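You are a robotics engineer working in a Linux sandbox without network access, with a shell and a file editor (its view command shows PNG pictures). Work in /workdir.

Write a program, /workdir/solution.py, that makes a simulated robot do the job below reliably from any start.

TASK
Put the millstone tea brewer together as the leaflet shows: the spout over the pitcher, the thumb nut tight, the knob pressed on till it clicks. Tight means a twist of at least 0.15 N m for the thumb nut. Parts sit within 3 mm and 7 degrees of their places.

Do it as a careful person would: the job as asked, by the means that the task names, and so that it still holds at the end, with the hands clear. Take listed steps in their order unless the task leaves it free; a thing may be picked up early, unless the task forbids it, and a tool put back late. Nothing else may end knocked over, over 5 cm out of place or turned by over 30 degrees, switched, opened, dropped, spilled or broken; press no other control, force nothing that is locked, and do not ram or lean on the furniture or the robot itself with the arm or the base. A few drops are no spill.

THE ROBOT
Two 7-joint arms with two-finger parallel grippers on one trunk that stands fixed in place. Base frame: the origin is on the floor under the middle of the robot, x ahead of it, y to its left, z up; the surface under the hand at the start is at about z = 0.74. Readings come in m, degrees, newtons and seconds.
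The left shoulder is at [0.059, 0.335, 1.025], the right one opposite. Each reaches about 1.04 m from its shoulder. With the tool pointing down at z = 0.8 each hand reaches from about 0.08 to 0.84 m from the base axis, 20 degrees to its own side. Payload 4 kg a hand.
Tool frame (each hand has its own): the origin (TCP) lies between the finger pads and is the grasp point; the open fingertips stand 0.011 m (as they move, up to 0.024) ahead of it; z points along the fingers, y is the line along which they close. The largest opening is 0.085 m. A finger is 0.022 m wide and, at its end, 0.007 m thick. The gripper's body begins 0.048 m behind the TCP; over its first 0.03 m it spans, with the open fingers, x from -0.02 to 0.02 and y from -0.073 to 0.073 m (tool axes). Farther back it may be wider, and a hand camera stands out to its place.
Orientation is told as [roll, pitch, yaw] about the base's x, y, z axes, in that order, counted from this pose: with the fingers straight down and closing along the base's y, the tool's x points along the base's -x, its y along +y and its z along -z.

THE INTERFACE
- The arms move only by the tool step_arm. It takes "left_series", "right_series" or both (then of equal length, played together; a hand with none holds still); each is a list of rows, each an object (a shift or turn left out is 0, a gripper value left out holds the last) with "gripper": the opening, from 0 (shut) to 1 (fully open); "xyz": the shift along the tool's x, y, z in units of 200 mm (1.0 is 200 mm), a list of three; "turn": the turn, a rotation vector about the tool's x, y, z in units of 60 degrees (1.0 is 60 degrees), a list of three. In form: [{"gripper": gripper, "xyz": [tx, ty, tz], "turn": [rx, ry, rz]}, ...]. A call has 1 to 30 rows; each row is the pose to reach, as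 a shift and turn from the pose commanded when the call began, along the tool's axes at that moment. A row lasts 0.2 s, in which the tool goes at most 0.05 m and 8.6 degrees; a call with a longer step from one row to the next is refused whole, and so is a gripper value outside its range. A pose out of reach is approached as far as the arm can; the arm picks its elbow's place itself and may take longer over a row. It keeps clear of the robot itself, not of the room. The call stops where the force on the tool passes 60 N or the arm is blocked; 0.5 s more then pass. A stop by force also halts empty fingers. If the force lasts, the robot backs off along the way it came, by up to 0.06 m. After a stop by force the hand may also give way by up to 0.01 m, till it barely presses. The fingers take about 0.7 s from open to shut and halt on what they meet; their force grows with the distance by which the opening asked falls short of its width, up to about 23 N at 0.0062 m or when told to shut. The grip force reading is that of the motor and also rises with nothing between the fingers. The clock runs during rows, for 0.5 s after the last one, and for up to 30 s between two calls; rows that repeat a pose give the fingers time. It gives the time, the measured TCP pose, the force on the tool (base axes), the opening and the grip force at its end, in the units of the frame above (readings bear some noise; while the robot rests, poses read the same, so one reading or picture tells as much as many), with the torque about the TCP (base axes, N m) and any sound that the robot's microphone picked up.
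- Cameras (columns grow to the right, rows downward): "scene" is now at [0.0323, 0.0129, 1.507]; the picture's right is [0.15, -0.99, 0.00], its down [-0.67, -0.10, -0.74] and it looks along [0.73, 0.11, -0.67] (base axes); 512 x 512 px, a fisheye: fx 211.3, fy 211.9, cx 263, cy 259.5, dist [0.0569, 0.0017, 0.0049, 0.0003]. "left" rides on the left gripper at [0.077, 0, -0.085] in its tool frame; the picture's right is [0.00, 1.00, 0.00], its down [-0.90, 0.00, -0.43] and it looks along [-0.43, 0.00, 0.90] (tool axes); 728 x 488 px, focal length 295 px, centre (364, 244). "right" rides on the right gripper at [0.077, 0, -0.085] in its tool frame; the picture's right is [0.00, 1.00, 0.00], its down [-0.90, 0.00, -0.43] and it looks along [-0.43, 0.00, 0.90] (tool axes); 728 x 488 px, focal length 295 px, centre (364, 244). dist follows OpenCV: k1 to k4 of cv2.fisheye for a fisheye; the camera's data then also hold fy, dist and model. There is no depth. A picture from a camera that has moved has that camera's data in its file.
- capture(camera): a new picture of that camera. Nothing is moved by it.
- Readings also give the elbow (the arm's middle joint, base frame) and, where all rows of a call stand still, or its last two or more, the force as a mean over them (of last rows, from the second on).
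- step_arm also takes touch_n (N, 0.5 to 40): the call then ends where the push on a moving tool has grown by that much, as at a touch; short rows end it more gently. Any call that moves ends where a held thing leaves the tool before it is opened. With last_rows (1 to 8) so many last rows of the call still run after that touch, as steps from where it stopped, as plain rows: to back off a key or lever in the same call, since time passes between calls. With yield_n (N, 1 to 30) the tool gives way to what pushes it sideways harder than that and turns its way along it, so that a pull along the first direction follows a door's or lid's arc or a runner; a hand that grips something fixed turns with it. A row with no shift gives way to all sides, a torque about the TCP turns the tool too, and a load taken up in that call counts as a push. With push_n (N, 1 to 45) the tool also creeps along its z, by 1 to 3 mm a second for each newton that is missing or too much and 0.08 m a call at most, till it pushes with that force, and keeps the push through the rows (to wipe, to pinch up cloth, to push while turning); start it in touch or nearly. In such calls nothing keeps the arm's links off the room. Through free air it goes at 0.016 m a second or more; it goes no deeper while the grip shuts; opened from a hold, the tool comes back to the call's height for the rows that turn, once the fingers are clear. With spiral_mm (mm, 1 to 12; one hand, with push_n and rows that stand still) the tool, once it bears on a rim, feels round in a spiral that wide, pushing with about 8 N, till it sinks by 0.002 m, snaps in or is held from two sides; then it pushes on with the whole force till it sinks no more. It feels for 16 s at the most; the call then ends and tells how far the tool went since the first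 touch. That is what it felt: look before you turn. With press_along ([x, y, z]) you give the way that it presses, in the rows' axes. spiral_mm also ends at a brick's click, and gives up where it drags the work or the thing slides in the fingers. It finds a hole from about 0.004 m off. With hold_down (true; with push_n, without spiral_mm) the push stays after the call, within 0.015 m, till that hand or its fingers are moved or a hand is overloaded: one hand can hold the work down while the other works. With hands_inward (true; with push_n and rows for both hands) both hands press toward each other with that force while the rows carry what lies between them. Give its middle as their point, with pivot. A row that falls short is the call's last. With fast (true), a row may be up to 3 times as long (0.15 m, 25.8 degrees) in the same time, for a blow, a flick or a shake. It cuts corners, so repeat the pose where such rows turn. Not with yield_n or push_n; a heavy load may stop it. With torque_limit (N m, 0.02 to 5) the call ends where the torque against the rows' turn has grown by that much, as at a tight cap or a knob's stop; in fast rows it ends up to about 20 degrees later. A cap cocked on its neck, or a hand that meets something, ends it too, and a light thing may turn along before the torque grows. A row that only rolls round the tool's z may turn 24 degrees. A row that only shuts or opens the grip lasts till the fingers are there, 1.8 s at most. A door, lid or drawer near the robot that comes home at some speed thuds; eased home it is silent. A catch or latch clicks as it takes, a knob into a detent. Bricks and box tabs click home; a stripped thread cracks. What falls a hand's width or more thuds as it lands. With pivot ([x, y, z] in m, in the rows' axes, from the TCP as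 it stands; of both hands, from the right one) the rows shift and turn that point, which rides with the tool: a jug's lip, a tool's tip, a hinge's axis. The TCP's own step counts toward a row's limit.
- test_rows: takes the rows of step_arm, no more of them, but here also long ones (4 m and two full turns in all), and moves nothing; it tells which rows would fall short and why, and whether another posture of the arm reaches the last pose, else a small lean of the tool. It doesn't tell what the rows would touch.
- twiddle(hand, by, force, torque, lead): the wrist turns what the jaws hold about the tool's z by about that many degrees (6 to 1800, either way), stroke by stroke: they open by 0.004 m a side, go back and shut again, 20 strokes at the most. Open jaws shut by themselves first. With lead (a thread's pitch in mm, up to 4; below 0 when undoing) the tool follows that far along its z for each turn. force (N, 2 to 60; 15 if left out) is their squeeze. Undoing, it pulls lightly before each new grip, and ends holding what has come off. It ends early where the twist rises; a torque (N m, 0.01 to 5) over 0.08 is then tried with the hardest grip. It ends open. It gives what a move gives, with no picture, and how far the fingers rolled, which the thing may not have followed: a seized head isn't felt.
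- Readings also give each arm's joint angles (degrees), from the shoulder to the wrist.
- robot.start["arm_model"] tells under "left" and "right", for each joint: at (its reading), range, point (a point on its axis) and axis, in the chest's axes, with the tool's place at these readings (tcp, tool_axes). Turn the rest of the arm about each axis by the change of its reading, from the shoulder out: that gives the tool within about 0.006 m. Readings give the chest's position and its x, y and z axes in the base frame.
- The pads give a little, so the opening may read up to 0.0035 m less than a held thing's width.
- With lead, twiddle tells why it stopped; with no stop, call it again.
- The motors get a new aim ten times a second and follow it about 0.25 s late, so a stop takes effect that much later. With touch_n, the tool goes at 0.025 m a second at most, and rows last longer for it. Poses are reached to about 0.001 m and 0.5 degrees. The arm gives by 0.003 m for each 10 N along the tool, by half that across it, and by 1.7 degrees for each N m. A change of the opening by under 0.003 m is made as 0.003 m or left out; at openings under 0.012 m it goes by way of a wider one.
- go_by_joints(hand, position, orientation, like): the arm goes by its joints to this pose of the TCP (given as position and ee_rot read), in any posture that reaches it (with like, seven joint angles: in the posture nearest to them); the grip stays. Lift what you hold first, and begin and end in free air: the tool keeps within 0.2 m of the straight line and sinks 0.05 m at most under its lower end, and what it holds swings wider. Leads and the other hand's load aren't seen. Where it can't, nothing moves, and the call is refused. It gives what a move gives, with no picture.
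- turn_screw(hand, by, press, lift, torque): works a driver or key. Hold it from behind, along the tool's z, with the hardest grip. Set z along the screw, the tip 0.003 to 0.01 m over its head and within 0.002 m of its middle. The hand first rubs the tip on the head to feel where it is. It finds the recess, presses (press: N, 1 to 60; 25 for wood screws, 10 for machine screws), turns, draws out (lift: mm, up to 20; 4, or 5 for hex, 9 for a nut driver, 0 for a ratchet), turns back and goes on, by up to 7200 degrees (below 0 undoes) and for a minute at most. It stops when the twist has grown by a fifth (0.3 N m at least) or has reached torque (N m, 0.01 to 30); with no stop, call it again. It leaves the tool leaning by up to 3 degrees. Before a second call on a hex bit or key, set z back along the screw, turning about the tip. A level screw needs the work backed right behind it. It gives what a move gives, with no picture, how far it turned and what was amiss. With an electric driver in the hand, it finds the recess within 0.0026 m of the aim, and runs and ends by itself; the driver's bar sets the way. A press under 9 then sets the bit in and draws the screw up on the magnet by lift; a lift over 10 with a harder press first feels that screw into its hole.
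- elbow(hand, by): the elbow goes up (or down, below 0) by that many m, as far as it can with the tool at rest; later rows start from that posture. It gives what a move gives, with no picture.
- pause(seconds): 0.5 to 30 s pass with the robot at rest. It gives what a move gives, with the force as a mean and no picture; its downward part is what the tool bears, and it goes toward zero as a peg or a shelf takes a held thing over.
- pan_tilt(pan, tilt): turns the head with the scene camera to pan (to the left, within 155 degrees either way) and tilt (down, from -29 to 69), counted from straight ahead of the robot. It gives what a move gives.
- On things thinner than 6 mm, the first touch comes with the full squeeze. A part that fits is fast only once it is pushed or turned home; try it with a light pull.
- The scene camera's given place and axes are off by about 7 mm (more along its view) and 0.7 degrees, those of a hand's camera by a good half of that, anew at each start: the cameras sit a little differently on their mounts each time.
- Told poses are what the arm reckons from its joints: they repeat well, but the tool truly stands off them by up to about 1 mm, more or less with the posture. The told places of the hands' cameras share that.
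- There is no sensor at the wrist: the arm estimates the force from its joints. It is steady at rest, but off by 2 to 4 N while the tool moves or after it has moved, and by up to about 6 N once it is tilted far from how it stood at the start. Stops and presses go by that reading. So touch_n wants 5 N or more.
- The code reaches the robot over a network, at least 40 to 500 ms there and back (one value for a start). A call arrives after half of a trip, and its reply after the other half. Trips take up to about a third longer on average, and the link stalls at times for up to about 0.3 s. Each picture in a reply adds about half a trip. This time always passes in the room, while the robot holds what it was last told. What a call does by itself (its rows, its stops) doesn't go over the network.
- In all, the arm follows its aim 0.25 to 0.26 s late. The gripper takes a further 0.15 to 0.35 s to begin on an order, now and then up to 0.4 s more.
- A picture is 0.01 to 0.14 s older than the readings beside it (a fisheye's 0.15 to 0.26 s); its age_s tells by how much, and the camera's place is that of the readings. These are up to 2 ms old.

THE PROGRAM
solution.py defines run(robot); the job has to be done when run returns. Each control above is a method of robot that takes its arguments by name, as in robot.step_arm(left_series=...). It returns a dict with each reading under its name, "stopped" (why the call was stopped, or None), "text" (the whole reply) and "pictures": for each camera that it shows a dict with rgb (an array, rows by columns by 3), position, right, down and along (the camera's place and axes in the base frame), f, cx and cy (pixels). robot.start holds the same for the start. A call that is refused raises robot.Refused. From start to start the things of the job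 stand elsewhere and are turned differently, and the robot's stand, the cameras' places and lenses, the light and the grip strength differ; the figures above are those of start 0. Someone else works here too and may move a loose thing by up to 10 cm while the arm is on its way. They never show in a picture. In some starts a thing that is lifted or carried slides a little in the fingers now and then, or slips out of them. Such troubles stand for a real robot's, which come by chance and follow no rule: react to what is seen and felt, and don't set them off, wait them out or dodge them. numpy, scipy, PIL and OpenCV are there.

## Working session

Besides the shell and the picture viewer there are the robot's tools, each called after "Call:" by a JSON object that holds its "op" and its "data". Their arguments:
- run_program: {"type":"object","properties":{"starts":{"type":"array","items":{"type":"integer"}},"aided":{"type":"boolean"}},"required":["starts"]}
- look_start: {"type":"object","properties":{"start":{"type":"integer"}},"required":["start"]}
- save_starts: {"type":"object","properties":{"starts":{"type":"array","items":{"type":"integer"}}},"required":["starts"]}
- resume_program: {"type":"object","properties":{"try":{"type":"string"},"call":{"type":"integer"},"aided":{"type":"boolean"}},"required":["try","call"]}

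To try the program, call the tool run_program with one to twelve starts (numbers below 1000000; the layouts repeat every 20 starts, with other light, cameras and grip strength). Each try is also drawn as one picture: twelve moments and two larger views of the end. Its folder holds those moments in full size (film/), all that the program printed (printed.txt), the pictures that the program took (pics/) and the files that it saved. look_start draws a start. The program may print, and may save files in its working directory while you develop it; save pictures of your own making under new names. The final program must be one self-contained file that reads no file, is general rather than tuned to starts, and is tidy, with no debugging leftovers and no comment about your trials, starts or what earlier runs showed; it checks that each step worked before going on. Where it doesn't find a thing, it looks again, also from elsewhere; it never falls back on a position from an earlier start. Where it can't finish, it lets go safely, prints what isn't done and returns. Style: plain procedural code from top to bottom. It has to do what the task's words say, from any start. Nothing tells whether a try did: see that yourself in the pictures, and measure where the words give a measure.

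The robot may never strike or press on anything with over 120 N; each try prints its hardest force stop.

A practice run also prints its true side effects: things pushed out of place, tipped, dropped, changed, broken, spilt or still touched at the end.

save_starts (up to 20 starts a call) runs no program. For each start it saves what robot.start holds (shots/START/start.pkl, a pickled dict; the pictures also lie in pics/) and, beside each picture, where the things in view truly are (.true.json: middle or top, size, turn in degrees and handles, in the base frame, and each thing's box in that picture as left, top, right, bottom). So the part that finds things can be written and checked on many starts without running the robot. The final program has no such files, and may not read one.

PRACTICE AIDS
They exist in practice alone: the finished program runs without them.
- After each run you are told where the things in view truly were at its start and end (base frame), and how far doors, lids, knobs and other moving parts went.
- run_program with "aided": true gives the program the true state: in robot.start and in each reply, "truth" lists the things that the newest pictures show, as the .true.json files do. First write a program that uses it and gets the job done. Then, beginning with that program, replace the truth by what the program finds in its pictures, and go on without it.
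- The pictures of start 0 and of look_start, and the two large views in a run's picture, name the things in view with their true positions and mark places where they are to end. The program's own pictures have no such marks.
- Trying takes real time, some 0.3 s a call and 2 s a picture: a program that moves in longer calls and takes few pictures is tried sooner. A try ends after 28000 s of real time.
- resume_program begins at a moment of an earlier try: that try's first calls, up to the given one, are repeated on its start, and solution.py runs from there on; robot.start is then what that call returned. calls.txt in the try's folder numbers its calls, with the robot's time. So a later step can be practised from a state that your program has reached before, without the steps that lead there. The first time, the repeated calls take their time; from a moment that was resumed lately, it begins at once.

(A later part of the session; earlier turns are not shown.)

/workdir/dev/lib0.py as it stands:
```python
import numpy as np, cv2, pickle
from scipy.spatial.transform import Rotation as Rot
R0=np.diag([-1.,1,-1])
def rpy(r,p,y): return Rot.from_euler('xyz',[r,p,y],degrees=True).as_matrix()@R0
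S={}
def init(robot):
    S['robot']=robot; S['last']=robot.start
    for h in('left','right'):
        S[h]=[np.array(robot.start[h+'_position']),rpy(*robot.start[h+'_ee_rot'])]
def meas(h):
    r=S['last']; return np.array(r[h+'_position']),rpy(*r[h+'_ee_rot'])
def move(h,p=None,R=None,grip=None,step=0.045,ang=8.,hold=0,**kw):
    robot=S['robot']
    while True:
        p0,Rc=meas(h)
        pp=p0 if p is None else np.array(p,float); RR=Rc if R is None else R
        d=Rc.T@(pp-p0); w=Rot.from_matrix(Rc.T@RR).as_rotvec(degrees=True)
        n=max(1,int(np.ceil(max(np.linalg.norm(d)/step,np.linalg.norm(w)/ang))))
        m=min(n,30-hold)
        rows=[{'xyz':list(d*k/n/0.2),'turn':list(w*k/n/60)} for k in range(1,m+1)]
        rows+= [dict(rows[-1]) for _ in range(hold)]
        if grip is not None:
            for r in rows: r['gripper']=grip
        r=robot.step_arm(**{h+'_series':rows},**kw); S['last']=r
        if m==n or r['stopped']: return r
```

Call:
{"op": "run_program", "data": {"starts": [17], "aided": true}}

```text
start 17: the program ran to its end; ended at 16 s after 15 calls; force stops 0; side effects: none; picture: runs/003_start17/film.png
truly, at the start (base frame, m): brewer base middle [0.515, 0.155, 0.749], turned -90.0 degrees; brewer pillar middle [0.489, 0.366, 0.788], turned 82.0 degrees; brewer pitcher middle [0.575, 0.344, 0.764], turned 171.0 degrees; brewer cup middle [0.56, -0.033, 0.754], turned 95.0 degrees; spouted mill bed middle [0.402, 0.326, 0.75], turned -92.0 degrees; nylon washer middle [0.411, 0.22, 0.768], turned 98.0 degrees; millstone bowl middle [0.551, -0.13, 0.771], turned -136.0 degrees; crank handle middle [0.372, -0.037, 0.766], turned 174.0 degrees; infuser basket middle [0.443, -0.037, 0.758], turned 81.0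 degrees; millstone lid middle [0.449, -0.144, 0.752], turned -176.0 degrees; thumb nut middle [0.492, 0.239, 0.764], turned 163.0 degrees; lid knob middle [0.607, 0.265, 0.75], turned -50.0 degrees; oolong packet middle [0.485, -0.27, 0.757], turned -86.0 degrees; boxed caddy middle [0.585, -0.27, 0.76], turned -86.0 degrees; boxed cup pair middle [0.385, -0.27, 0.759], turned -90.0 degrees; brewer leaflet middle [0.725, 0.155, 0.886], turned -90.0 degrees
truly, at the end (base frame, m): brewer base middle [0.515, 0.155, 0.749], turned -90.0 degrees; brewer pillar middle [0.489, 0.366, 0.788], turned 82.0 degrees; brewer pitcher middle [0.575, 0.344, 0.764], turned 171.0 degrees; brewer cup middle [0.56, -0.033, 0.754], turned 95.0 degrees; spouted mill bed middle [0.402, 0.326, 0.75], turned -92.0 degrees; millstone bowl middle [0.551, -0.13, 0.771], turned -136.0 degrees; crank handle middle [0.372, -0.037, 0.766], turned 174.0 degrees; infuser basket middle [0.443, -0.037, 0.758], turned 81.0 degrees; millstone lid middle [0.449, -0.144, 0.752], turned -176.0 degrees; lid knob middle [0.607, 0.265, 0.75], turned -50.0 degrees; brewer leaflet middle [0.725, 0.155, 0.886], turned -90.0 degrees; parts holder middle [0.417, 0.178, 0.757], turned -82.0 degrees; shipping carton left bottom flap middle [0.405, -0.445, 0.748], turned to 0.0 degrees (shut 90.0, open 0.0); shipping carton front bottom flap middle [0.401, -0.475, 0.742], turned to 0.0 degrees (shut 90.0, open 0.0); shipping carton left wall middle [0.485, -0.445, 0.748], turned to 2.0 degrees (shut 90.0, open 0.0); shipping carton back bottom flap middle [0.401, -0.615, 0.751], turned to 0.0 degrees (shut 90.0, open 0.0)
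truly, parts that move: shipping carton left bottom flap turns from 90 (shut) to 0 (open) degrees: 0 at the start, 0 to 0 on the way, 0 at the end; shipping carton front bottom flap turns from 90 (shut) to 0 (open) degrees: 0 at the start, 0 to 0 on the way, 0 at the end; shipping carton left wall turns from 90 (shut) to 0 (open) degrees: 2 at the start, 2 to 2 on the way, 2 at the end; shipping carton back bottom flap turns from 90 (shut) to 0 (open) degrees: 0 at the start, 0 to 0 on the way, 0 at the end
.0, 0.0], [0.0, 0.0, 1.0]]
head pan, tilt: [2.1, 58.2]
taken
clock: 11.8
left_position: [0.5799, 0.0401, 0.9207]
left_ee_rot: [-0.1, -55.2, -0.1]
left_wrist_force: [2.2, -1.0, 1.4]
left_wrist_torque: [-0.04, 0.4, 0.29]
left_grip_width: 0.0851
left_grip_force: 0.0
left_joint angles: [20.3, 41.9, -39.4, 115.1, 111.1, 62.1, 44.7]
left_elbow: [0.323, 0.2399, 1.341]
right_position: [0.401, -0.4493, 1.0495]
right_ee_rot: [0.0, 0.0, 0.0]
right_wrist_force: [-0.3, -1.4, -0.7]
right_wrist_torque: [0.04, -0.06, 0.09]
right_grip_width: 0.0851
right_grip_force: 0.0
right_joint angles: [-73.9, 22.4, -75.4, 95.8, 22.1, 79.1, 175.2]
right_elbow: [0.0931, -0.4822, 1.4161]
left joints allow a turn about the tool's z of: [140.0, -250.0]
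chest position: [-0.0, 0.0001, 1.0248]
chest axes: [[1.0, 0.0, -0.0001], [0.0, 1.0, 0.0], [0.0001, 0.0, 1.0]]
head pan, tilt: [2.1, 58.2]
taken
clock: 13.5
left_position: [0.5802, 0.1552, 0.9201]
left_ee_rot: [-0.1, -55.1, -0.1]
left_wrist_force: [2.6, -0.1, 1.9]
left_wrist_torque: [-0.03, 0.48, 0.14]
left_grip_width: 0.0851
left_grip_force: 0.0
left_joint angles: [4.5, 36.2, -39.0, 128.7, 125.3, 55.8, 37.0]
left_elbow: [0.3051, 0.317, 1.3669]
right_position: [0.401, -0.4492, 1.0495]
right_ee_rot: [0.1, 0.0, 0.0]
right_wrist_force: [0.2, -0.7, -1.2]
right_wrist_torque: [0.04, 0.04, -0.04]
right_grip_width: 0.0851
right_grip_force: 0.0
right_joint angles: [-73.9, 22.5, -75.4, 95.8, 22.1, 79.1, 175.2]
right_elbow: [0.0931, -0.4822, 1.4161]
left joints allow a turn about the tool's z of: [200.0, -250.0]
chest position: [-0.0001, 0.0001, 1.0248]
chest axes: [[1.0, 0.0001, 0.0], [-0.0001, 1.0, 0.0], [0.0, 0.0, 1.0]]
head pan, tilt: [2.1, 58.2]
taken
clock: 15.2
left_position: [0.5794, 0.2698, 0.9203]
left_ee_rot: [0.2, -54.6, 0.0]
left_wrist_force: [1.5, 0.3, 1.6]
left_wrist_torque: [-0.07, 0.24, 0.26]
left_grip_width: 0.0851
left_grip_force: 0.0
left_joint angles: [-16.5, 32.9, -39.1, 136.5, 144.5, 48.5, 32.5]
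left_elbow: [0.274, 0.4011, 1.3799]
right_position: [0.401, -0.4491, 1.0495]
right_ee_rot: [0.1, 0.0, 0.0]
right_wrist_force: [0.1, -0.9, -0.6]
right_wrist_torque: [0.16, 0.03, 0.1]
right_grip_width: 0.0851
right_grip_force: 0.0
right_joint angles: [-73.9, 22.5, -75.4, 95.8, 22.1, 79.1, 175.2]
right_elbow: [0.0931, -0.4822, 1.4161]
left joints allow a turn about the tool's z of: [180.0, -270.0]
chest position: [-0.0001, 0.0001, 1.0248]
chest axes: [[1.0, 0.0001, 0.0], [-0.0001, 1.0, 0.0], [0.0, 0.0, 1.0]]
head pan, tilt: [2.1, 58.2]
taken
```

```bash
cd /workdir; ls runs/003_start17 runs/003_start17/*/; head -50 runs/003_start17/printed.txt; cat runs/003_start17/calls.txt
```

```text
runs/003_start17:
calls.txt
film
film.png
pics
printed.txt
solution.py

runs/003_start17/film/:
00_0s.png
01_0s.png
02_6s.png
03_6s.png
04_6s.png
05_6s.png
06_12s.png
07_12s.png
08_12s.png
09_12s.png
10_16s.png
11_16s.png

runs/003_start17/pics/:
000_left.json
000_left.png
000_right.json
000_right.png
000_scene.json
000_scene.png
004_left.json
004_left.png
006_left.json
006_left.png
008_left.json
008_left.png
010_left.json
010_left.png
013_left.json
013_left.png
015_left.json
015_left.png
017_left.json
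017_left.png
dict_keys(['stopped', 'text', 'clock', 'left_position', 'left_ee_rot', 'left_wrist_force', 'left_wrist_torque', 'left_grip_width', 'left_grip_force', 'left_joint angles', 'left_elbow', 'right_position', 'right_ee_rot', 'right_wrist_force', 'right_wrist_torque', 'right_grip_width', 'right_grip_force', 'right_joint angles', 'right_elbow', 'chest position', 'chest axes', 'head pan, tilt', 'truth', 'pictures', 'arm_model'])
['Refused', '__class__', '__delattr__', '__dict__', '__dir__', '__doc__', '__eq__', '__firstlineno__', '__format__', '__ge__', '__getattr__', '__getattribute__', '__getstate__', '__gt__', '__hash__', '__init__', '__init_subclass__', '__le__', '__lt__', '__module__', '__ne__', '__new__', '__reduce__', '__reduce_ex__', '__repr__', '__setattr__', '__sizeof__', '__static_attributes__', '__str__', '__subclasshook__', '__weakref__', '_answer', '_n', 'start']
clock: 2.9
left_position: [0.4953, 0.2241, 1.0523]
left_ee_rot: [0.0, 0.0, 0.0]
left_wrist_force: [0.2, 0.4, 0.7]
left_wrist_torque: [-0.15, 0.11, 0.21]
left_grip_width: 0.0851
left_grip_force: 0.0
left_joint angles: [-25.3, 33.9, -68.6, 80.2, 31.4, 86.6, 138.4]
left_elbow: [0.264, 0.437, 1.3769]
right_position: [0.401, -0.4492, 1.0496]
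right_ee_rot: [0.0, 0.0, 0.1]
right_wrist_force: [0.3, -0.8, -1.9]
right_wrist_torque: [0.07, 0.06, -0.16]
right_grip_width: 0.0851
right_grip_force: 0.1
right_joint angles: [-73.8, 22.4, -75.4, 95.8, 22.1, 79.1, 175.2]
right_elbow: [0.0931, -0.4818, 1.416]
right joints allow a turn about the tool's z of: [360.0, -40.0]
chest position: [-0.0001, 0.0001, 1.0248]
chest axes: [[1.0, 0.0, 0.0], [0.0, 1.0, 0.0], [0.0, 0.0, 1.0]]
head pan, tilt: [2.1, 58.2]
dict_keys(['stopped', 'text', 'clock', 'left_position', 'left_ee_rot', 'left_wrist_force', 'left_wrist_torque', 'left_grip_width', 'left_grip_force', 'left_joint angles', 'left_elbow', 'right_position', 'right_ee_rot', 'right_wrist_force', 'right_wrist_torque', 'right_grip_width', 'right_grip_force', 'right_joint angles', 'right_elbow', "right joints allow a turn about the tool's z of", 'chest position', 'chest axes', 'head pan, tilt', 'truth', 'pictures']) dict_keys([])
clock: 5.7
left_position: [0.4999, 0.1546, 1.02]
left_ee_rot: [-0.3, -55.0, 0.5]
left_wrist_force: [0.2, -1.5, 2.0]
left_wrist_torque: [-0.09, 0.39, 0.43]
left_grip_width: 0.0851
left_grip_force: 0.0
left_joint angles: [-0.9, 13.7, -51.1, 131.7, 99.8, 46.8, 52.2]
left_elbow: [0.155, 0.3389, 1.4351]
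right_position: [0.4009, -0.4492, 1.0496]
right_ee_rot: [0.0, 0.0, 0.0]
right_wrist_force: [0.4, -1.8, -1.9]
right_wrist_torque: [0.27, 0.27, -0.15]
right_grip_width: 0.0851
right_grip_force: 0.1
right_joint angles: [-73.9, 22.4, -75.4, 95.8, 22.1, 79.1, 175.2]
right_elbow: [0.0931, -0.4818, 1.416]
left joints allow a turn about the tool's z of: [120.0, -230.0]
chest position: [-0.0001, 0.0001, 1.0248]
chest axes: [[1.0, 0.0, 0.0], [0.0, 1.0, 0.0], [0.0, 0.0, 1.0]]
head pan, tilt: [2.1, 58.2]
taken
clock: 7.4
left_position: [0.6005, 0.2702, 1.0208]
left_ee_rot: [0.0, -55.0, -0.2]
left_wrist_force: [-1.3, -2.1, 1.2]
1 2.9 s step_arm
2 5.7 s step_arm
3 5.8 s capture
4 7.4 s step_arm
5 7.5 s capture
6 8.8 s step_arm
7 9.0 s capture
8 10.3 s step_arm
9 10.4 s capture
10 11.8 s step_arm
11 11.9 s capture
12 13.5 s step_arm
13 13.8 s capture
14 15.2 s step_arm
15 15.4 s capture
```

View /workdir/runs/003_start17/film.png

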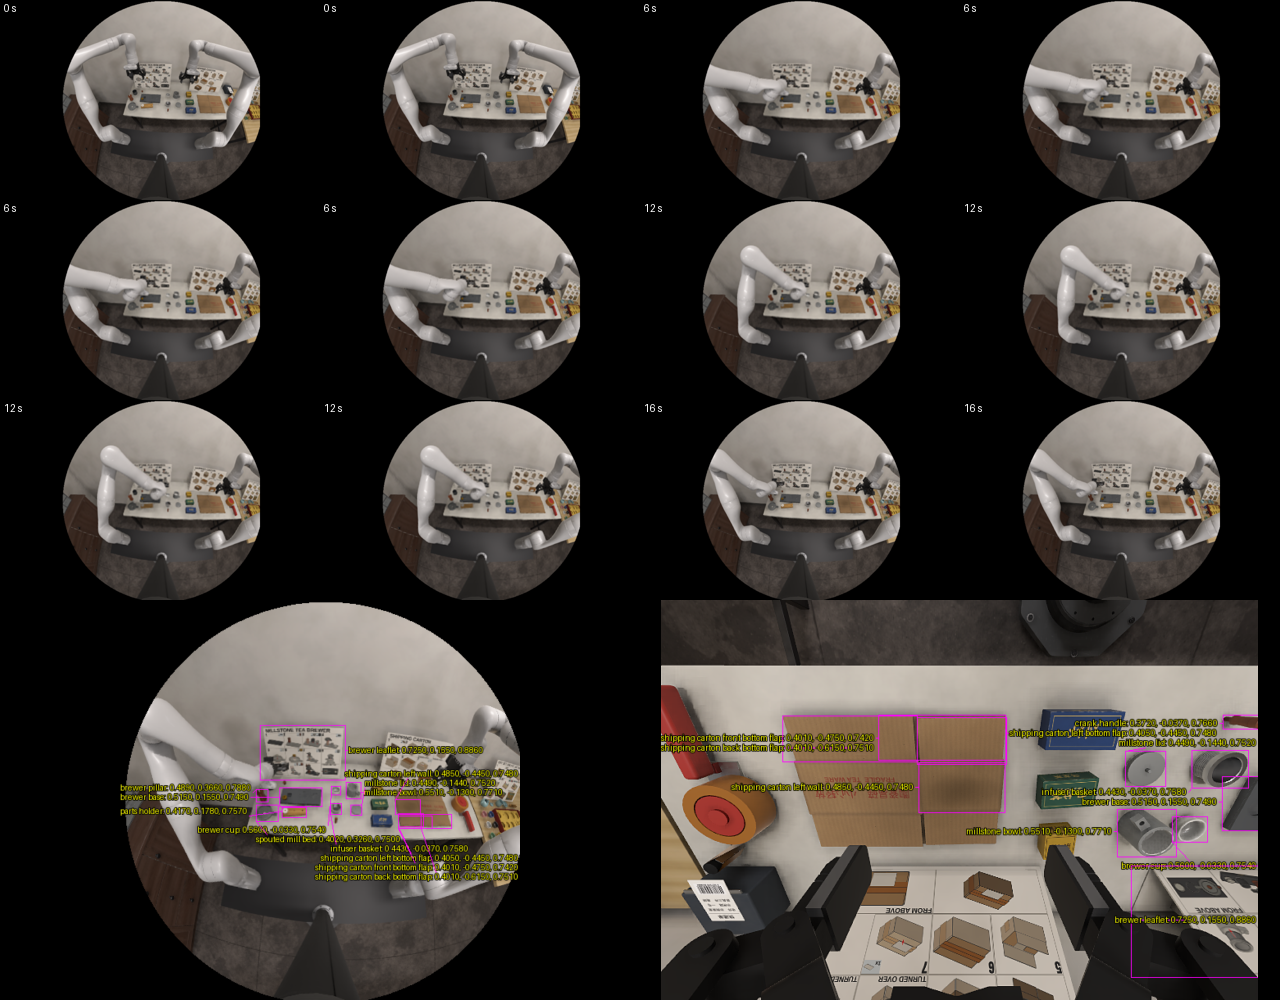

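```bash
cd /workdir; python3 - <<'E'
import cv2,numpy as np
ims=[cv2.imread(f'runs/003_start17/pics/{n:03d}_left.png')[::-1,::-1] for n in (4,6,10,17,15,13)]
cv2.imwrite('pics/leaf.png',np.vstack([np.hstack(ims[i*2:i*2+2]) for i in range(3)]))
E
```

```text
(no output)
```

View /workdir/pics/leaf.png

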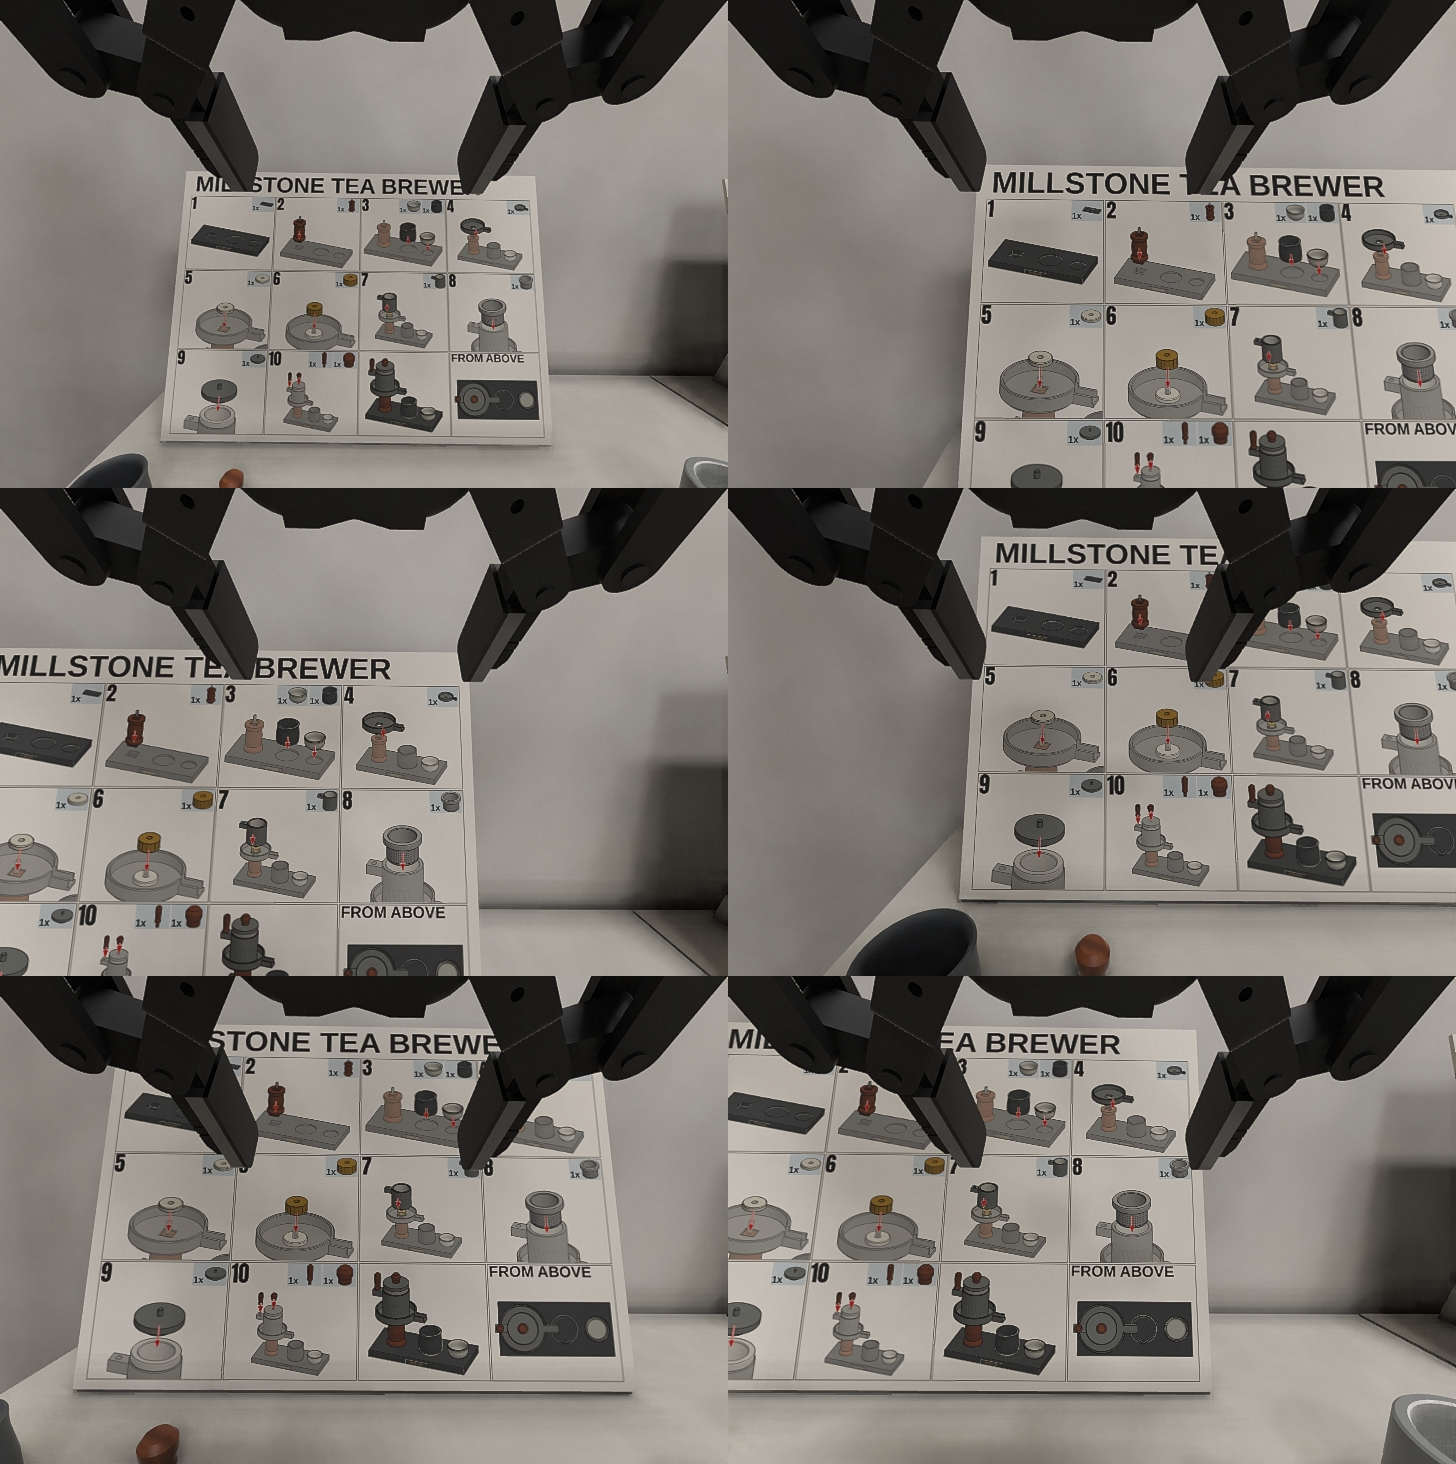

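```bash
cd /workdir; cat >> dev/lib0.py <<'E'
CAMP=np.array([0.077,0,-0.085]); CAMA=np.array([-0.4305,0,0.9026])
def lookat(h,target,R,dist,dirn=None):
    a=R@(CAMA if dirn is None else dirn)
    return move(h,np.array(target)-a*dist-R@CAMP,R)
shots=[]
def snap(h,tag):
    r=S['robot'].capture(camera=h); S['last']=r
    shots.append(dict(tag=tag,hand=h,pic=r['pictures'][h],truth=r.get('truth'),pose=meas(h),width=r[h+'_grip_width']))
    return r
def dump(): pickle.dump(shots,open('shots.pkl','wb'))
E
cat dev/lib0.py > solution.py; cat >> solution.py <<'E'
def run(robot):
    init(robot)
    T={t['name']:t for t in robot.start['truth']}
    print(T['brewer base'])
    r=move('right',[0.4,-0.5,1.05])
    R=rpy(0,-60,0)
    for p in [[0.68,0.26,1.02],[0.68,0.05,1.02],[0.665,0.05,0.94],[0.665,0.26,0.94],[0.645,0.26,0.87],[0.645,0.05,0.87]]:
        r=move('left',p,R,touch_n=None) if 0 else move('left',p,R)
        print(r['stopped']); snap('left','leaf')
    move('left',[0.5,0.1,0.95],rpy(0,0,0))
    for n in ['millstone lid','millstone bowl','brewer cup','infuser basket','crank handle','nylon washer','thumb nut','lid knob','brewer pitcher','brewer pillar','spouted mill bed','brewer base']:
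        c=np.array(T[n]['centre']); top=T[n]['foot_top_z'][1]
        z=0.86
        move('left',[c[0]+0.04,c[1],z],rpy(0,0,0)); snap('left',n)
    move('left',[0.35,0.3,0.95],rpy(0,0,0))
    for y in [0.38,0.30,0.2,-0.0,-0.1]:
        move('left',[0.34,y,0.83],rpy(0,-50,0)); snap('left','side')
    dump()
E
```

```text
(no output)
```

Call:
{"op": "run_program", "data": {"starts": [17], "aided": true}}

```text
start 17: the program crashed; ended at 7 s after 3 calls; force stops 0; side effects: none; picture: runs/004_start17/film.png
truly, at the start (base frame, m): brewer base middle [0.515, 0.155, 0.749], turned -90.0 degrees; brewer pillar middle [0.489, 0.366, 0.788], turned 82.0 degrees; brewer pitcher middle [0.575, 0.344, 0.764], turned 171.0 degrees; brewer cup middle [0.56, -0.033, 0.754], turned 95.0 degrees; spouted mill bed middle [0.402, 0.326, 0.75], turned -92.0 degrees; nylon washer middle [0.411, 0.22, 0.768], turned 98.0 degrees; millstone bowl middle [0.551, -0.13, 0.771], turned -136.0 degrees; crank handle middle [0.372, -0.037, 0.766], turned 174.0 degrees; infuser basket middle [0.443, -0.037, 0.758], turned 81.0 degrees; millstone lid middle [0.449, -0.144, 0.752], turned -176.0 degrees; thumb nut middle [0.492, 0.239, 0.764], turned 163.0 degrees; lid knob middle [0.607, 0.265, 0.75], turned -50.0 degrees; oolong packet middle [0.485, -0.27, 0.757], turned -86.0 degrees; boxed caddy middle [0.585, -0.27, 0.76], turned -86.0 degrees; boxed cup pair middle [0.385, -0.27, 0.759], turned -90.0 degrees; brewer leaflet middle [0.725, 0.155, 0.886], turned -90.0 degrees
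truly, at the end (base frame, m): brewer base middle [0.515, 0.155, 0.749], turned -90.0 degrees; brewer pillar middle [0.489, 0.366, 0.788], turned 82.0 degrees; brewer pitcher middle [0.575, 0.344, 0.764], turned 171.0 degrees; brewer cup middle [0.56, -0.033, 0.754], turned 95.0 degrees; spouted mill bed middle [0.402, 0.326, 0.75], turned -92.0 degrees; nylon washer middle [0.411, 0.22, 0.768], turned 98.0 degrees; millstone bowl middle [0.551, -0.13, 0.771], turned -136.0 degrees; infuser basket middle [0.443, -0.037, 0.758], turned 81.0 degrees; millstone lid middle [0.449, -0.144, 0.752], turned -176.0 degrees; brewer leaflet middle [0.725, 0.155, 0.886], turned -90.0 degrees; shipping carton left bottom flap middle [0.405, -0.445, 0.748], turned to 0.0 degrees (shut 90.0, open 0.0); shipping carton front bottom flap middle [0.401, -0.475, 0.742], turned to 0.0 degrees (shut 90.0, open 0.0); shipping carton left wall middle [0.485, -0.445, 0.748], turned to 2.0 degrees (shut 90.0, open 0.0); shipping carton back bottom flap middle [0.401, -0.615, 0.751], turned to 0.0 degrees (shut 90.0, open 0.0); shipping carton back wall middle [0.485, -0.615, 0.751], turned to 178.0 degrees (shut 90.0, open 0.0); shipping carton left top flap middle [0.565, -0.445, 0.748], turned to 0.0 degrees (shut 90.0, open 0.0)
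truly, parts that move: shipping carton left bottom flap turns from 90 (shut) to 0 (open) degrees: 0 at the start, 0 to 0 on the way, 0 at the end; shipping carton front bottom flap turns from 90 (shut) to 0 (open) degrees: 0 at the start, 0 to 0 on the way, 0 at the end; shipping carton left wall turns from 90 (shut) to 0 (open) degrees: 2 at the start, 2 to 2 on the way, 2 at the end; shipping carton back bottom flap turns from 90 (shut) to 0 (open) degrees: 0 at the start, 0 to 0 on the way, 0 at the end; shipping carton back wall turns from 90 (shut) to 0 (open) degrees: 178 at the start, 178 to 178 on the way, 178 at the end; shipping carton left top flap turns from 90 (shut) to 0 (open) degrees: 0 at the start, 0 to 0 on the way, 0 at the end
{'name': 'brewer base', 'centre': [0.515, 0.155, 0.749], 'size': [0.22, 0.1, 0.018], 'yaw': -90.0, 'tilt': 0, 'foot_top_z': [0.74, 0.758]}
None
Traceback (most recent call last):
  File "solution.py", line 44, in run
    print(r['stopped']); snap('left','leaf')
                         ~~~~^^^^^^^^^^^^^^^
  File "solution.py", line 33, in snap
    shots.append(dict(tag=tag,hand=h,pic=r['pictures'][h],truth=r.get('truth'),pose=meas(h),width=r[h+'_grip_width']))
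                                                                                    ~~~~^^^
  File "solution.py", line 11, in meas
    r=S['last']; return np.array(r[h+'_position']),rpy(*r[h+'_ee_rot'])
                                 ~^^^^^^^^^^^^^^^
KeyError: 'left_position'
```

```bash
cd /workdir; sed -i "s/r=S\['robot'\].capture(camera=h); S\['last'\]=r/r=S['robot'].capture(camera=h)/" dev/lib0.py solution.py
```

```text
(no output)
```

Call:
{"op": "run_program", "data": {"starts": [17], "aided": true}}

```text
start 17: the program crashed; ended at 7 s after 3 calls; force stops 0; side effects: none; picture: runs/005_start17/film.png
truly, at the start (base frame, m): brewer base middle [0.515, 0.155, 0.749], turned -90.0 degrees; brewer pillar middle [0.489, 0.366, 0.788], turned 82.0 degrees; brewer pitcher middle [0.575, 0.344, 0.764], turned 171.0 degrees; brewer cup middle [0.56, -0.033, 0.754], turned 95.0 degrees; spouted mill bed middle [0.402, 0.326, 0.75], turned -92.0 degrees; nylon washer middle [0.411, 0.22, 0.768], turned 98.0 degrees; millstone bowl middle [0.551, -0.13, 0.771], turned -136.0 degrees; crank handle middle [0.372, -0.037, 0.766], turned 174.0 degrees; infuser basket middle [0.443, -0.037, 0.758], turned 81.0 degrees; millstone lid middle [0.449, -0.144, 0.752], turned -176.0 degrees; thumb nut middle [0.492, 0.239, 0.764], turned 163.0 degrees; lid knob middle [0.607, 0.265, 0.75], turned -50.0 degrees; oolong packet middle [0.485, -0.27, 0.757], turned -86.0 degrees; boxed caddy middle [0.585, -0.27, 0.76], turned -86.0 degrees; boxed cup pair middle [0.385, -0.27, 0.759], turned -90.0 degrees; brewer leaflet middle [0.725, 0.155, 0.886], turned -90.0 degrees
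truly, at the end (base frame, m): brewer base middle [0.515, 0.155, 0.749], turned -90.0 degrees; brewer pillar middle [0.489, 0.366, 0.788], turned 82.0 degrees; brewer pitcher middle [0.575, 0.344, 0.764], turned 171.0 degrees; brewer cup middle [0.56, -0.033, 0.754], turned 95.0 degrees; spouted mill bed middle [0.402, 0.326, 0.75], turned -92.0 degrees; nylon washer middle [0.411, 0.22, 0.768], turned 98.0 degrees; millstone bowl middle [0.551, -0.13, 0.771], turned -136.0 degrees; infuser basket middle [0.443, -0.037, 0.758], turned 81.0 degrees; millstone lid middle [0.449, -0.144, 0.752], turned -176.0 degrees; brewer leaflet middle [0.725, 0.155, 0.886], turned -90.0 degrees; shipping carton left bottom flap middle [0.405, -0.445, 0.748], turned to 0.0 degrees (shut 90.0, open 0.0); shipping carton front bottom flap middle [0.401, -0.475, 0.742], turned to 0.0 degrees (shut 90.0, open 0.0); shipping carton left wall middle [0.485, -0.445, 0.748], turned to 2.0 degrees (shut 90.0, open 0.0); shipping carton back bottom flap middle [0.401, -0.615, 0.751], turned to 0.0 degrees (shut 90.0, open 0.0); shipping carton back wall middle [0.485, -0.615, 0.751], turned to 178.0 degrees (shut 90.0, open 0.0); shipping carton left top flap middle [0.565, -0.445, 0.748], turned to 0.0 degrees (shut 90.0, open 0.0)
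truly, parts that move: shipping carton left bottom flap turns from 90 (shut) to 0 (open) degrees: 0 at the start, 0 to 0 on the way, 0 at the end; shipping carton front bottom flap turns from 90 (shut) to 0 (open) degrees: 0 at the start, 0 to 0 on the way, 0 at the end; shipping carton left wall turns from 90 (shut) to 0 (open) degrees: 2 at the start, 2 to 2 on the way, 2 at the end; shipping carton back bottom flap turns from 90 (shut) to 0 (open) degrees: 0 at the start, 0 to 0 on the way, 0 at the end; shipping carton back wall turns from 90 (shut) to 0 (open) degrees: 178 at the start, 178 to 178 on the way, 178 at the end; shipping carton left top flap turns from 90 (shut) to 0 (open) degrees: 0 at the start, 0 to 0 on the way, 0 at the end
{'name': 'brewer base', 'centre': [0.515, 0.155, 0.749], 'size': [0.22, 0.1, 0.018], 'yaw': -90.0, 'tilt': 0, 'foot_top_z': [0.74, 0.758]}
None
Traceback (most recent call last):
  File "solution.py", line 44, in run
    print(r['stopped']); snap('left','leaf')
                         ~~~~^^^^^^^^^^^^^^^
  File "solution.py", line 33, in snap
    shots.append(dict(tag=tag,hand=h,pic=r['pictures'][h],truth=r.get('truth'),pose=meas(h),width=r[h+'_grip_width']))
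                                                                                                  ~^^^^^^^^^^^^^^^^^
KeyError: 'left_grip_width'
```

```bash
cd /workdir; ls runs/005_start17; python3 - <<'E'
import cv2,numpy as np,pickle
sh=pickle.load(open('runs/005_start17/shots.pkl','rb'))
ims=[s['pic']['rgb'][::-1,::-1,::-1] for s in sh]
cv2.imwrite('pics/leaf.png',np.vstack([np.hstack([m[140:] for m in ims[i*2:i*2+2]]) for i in range(3)]))
cv2.imwrite('pics/parts.png',np.vstack([np.hstack([m[150:,124:-124] for m in ims[6+i*3:6+i*3+3]]) for i in range(4)]))
ims.append(ims[-1])
cv2.imwrite('pics/side.png',np.vstack([np.hstack([m[140:] for m in ims[18+i*2:18+i*2+2]]) for i in range(3)]))
E
```

```text
calls.txt
film
film.png
pics
printed.txt
solution.pyTraceback (most recent call last):
  File "<stdin>", line 2, in <module>
FileNotFoundError: [Errno 2] No such file or directory: 'runs/005_start17/shots.pkl'
```

View /workdir/pics/leaf.png

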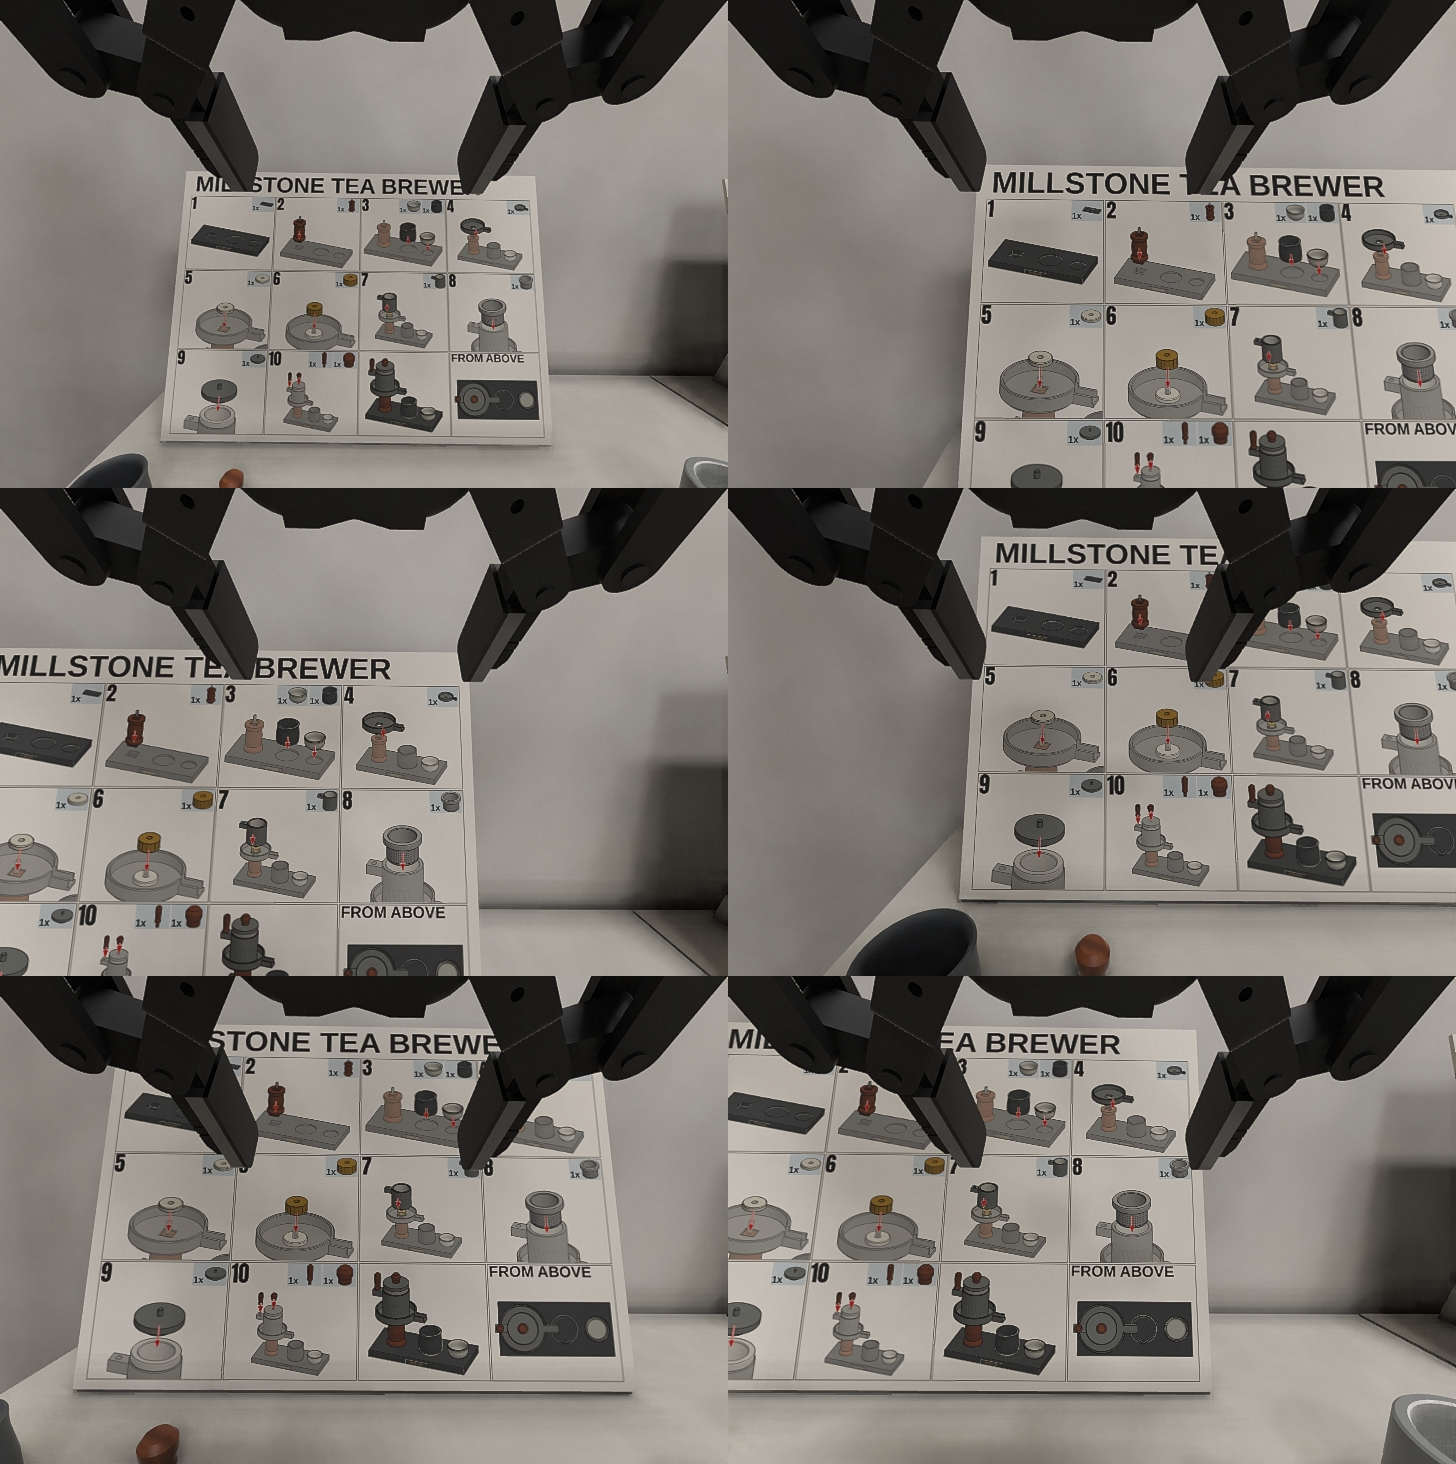

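View /workdir/pics/parts.png

```text
The path /workdir/pics/parts.png does not exist. Please provide a valid path.
```

View /workdir/pics/side.png

```text
The path /workdir/pics/side.png does not exist. Please provide a valid path.
```

```bash
cd /workdir; sed -i "s/width=r\[h+'_grip_width'\]/width=S['last'][h+'_grip_width']/" dev/lib0.py solution.py
```

```text
(no output)
```

Call:
{"op": "run_program", "data": {"starts": [17], "aided": true}}

```text
start 17: the program ran to its end; ended at 49 s after 49 calls; force stops 0; side effects: none; picture: runs/006_start17/film.png
truly, at the start (base frame, m): brewer base middle [0.515, 0.155, 0.749], turned -90.0 degrees; brewer pillar middle [0.489, 0.366, 0.788], turned 82.0 degrees; brewer pitcher middle [0.575, 0.344, 0.764], turned 171.0 degrees; brewer cup middle [0.56, -0.033, 0.754], turned 95.0 degrees; spouted mill bed middle [0.402, 0.326, 0.75], turned -92.0 degrees; nylon washer middle [0.411, 0.22, 0.768], turned 98.0 degrees; millstone bowl middle [0.551, -0.13, 0.771], turned -136.0 degrees; crank handle middle [0.372, -0.037, 0.766], turned 174.0 degrees; infuser basket middle [0.443, -0.037, 0.758], turned 81.0 degrees; millstone lid middle [0.449, -0.144, 0.752], turned -176.0 degrees; thumb nut middle [0.492, 0.239, 0.764], turned 163.0 degrees; lid knob middle [0.607, 0.265, 0.75], turned -50.0 degrees; oolong packet middle [0.485, -0.27, 0.757], turned -86.0 degrees; boxed caddy middle [0.585, -0.27, 0.76], turned -86.0 degrees; boxed cup pair middle [0.385, -0.27, 0.759], turned -90.0 degrees; brewer leaflet middle [0.725, 0.155, 0.886], turned -90.0 degrees
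truly, at the end (base frame, m): brewer base middle [0.515, 0.155, 0.749], turned -90.0 degrees; brewer pillar middle [0.489, 0.366, 0.788], turned 82.0 degrees; brewer pitcher middle [0.575, 0.344, 0.764], turned 171.0 degrees; brewer cup middle [0.56, -0.033, 0.754], turned 95.0 degrees; spouted mill bed middle [0.402, 0.326, 0.75], turned -92.0 degrees; nylon washer middle [0.411, 0.22, 0.768], turned 98.0 degrees; millstone bowl middle [0.551, -0.13, 0.771], turned -136.0 degrees; infuser basket middle [0.443, -0.037, 0.758], turned 81.0 degrees; millstone lid middle [0.449, -0.144, 0.752], turned -176.0 degrees; thumb nut middle [0.492, 0.239, 0.764], turned 163.0 degrees; lid knob middle [0.607, 0.265, 0.75], turned -50.0 degrees; parts holder middle [0.417, 0.178, 0.757], turned -82.0 degrees; shipping carton left bottom flap middle [0.405, -0.445, 0.748], turned to 0.0 degrees (shut 90.0, open 0.0); shipping carton front bottom flap middle [0.401, -0.475, 0.742], turned to 0.0 degrees (shut 90.0, open 0.0); shipping carton left wall middle [0.485, -0.445, 0.748], turned to 2.0 degrees (shut 90.0, open 0.0); shipping carton back bottom flap middle [0.401, -0.615, 0.751], turned to 0.0 degrees (shut 90.0, open 0.0)
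truly, parts that move: shipping carton left bottom flap turns from 90 (shut) to 0 (open) degrees: 0 at the start, 0 to 0 on the way, 0 at the end; shipping carton front bottom flap turns from 90 (shut) to 0 (open) degrees: 0 at the start, 0 to 0 on the way, 0 at the end; shipping carton left wall turns from 90 (shut) to 0 (open) degrees: 2 at the start, 2 to 2 on the way, 2 at the end; shipping carton back bottom flap turns from 90 (shut) to 0 (open) degrees: 0 at the start, 0 to 0 on the way, 0 at the end
{'name': 'brewer base', 'centre': [0.515, 0.155, 0.749], 'size': [0.22, 0.1, 0.018], 'yaw': -90.0, 'tilt': 0, 'foot_top_z': [0.74, 0.758]}
None
None
None
None
None
None
```

```bash
cd /workdir; ls runs/006_start17; python3 - <<'E'
import cv2,numpy as np,pickle
sh=pickle.load(open('runs/006_start17/shots.pkl','rb'))
ims=[s['pic']['rgb'][::-1,::-1,::-1] for s in sh]
cv2.imwrite('pics/leaf.png',np.vstack([np.hstack([m[140:] for m in ims[i*2:i*2+2]]) for i in range(3)]))
cv2.imwrite('pics/parts.png',np.vstack([np.hstack([m[150:,124:-124] for m in ims[6+i*3:6+i*3+3]]) for i in range(4)]))
ims.append(ims[-1])
cv2.imwrite('pics/side.png',np.vstack([np.hstack([m[140:] for m in ims[18+i*2:18+i*2+2]]) for i in range(3)]))
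E
```

```text
calls.txt
film
film.png
pics
printed.txt
shots.pkl
solution.py
```

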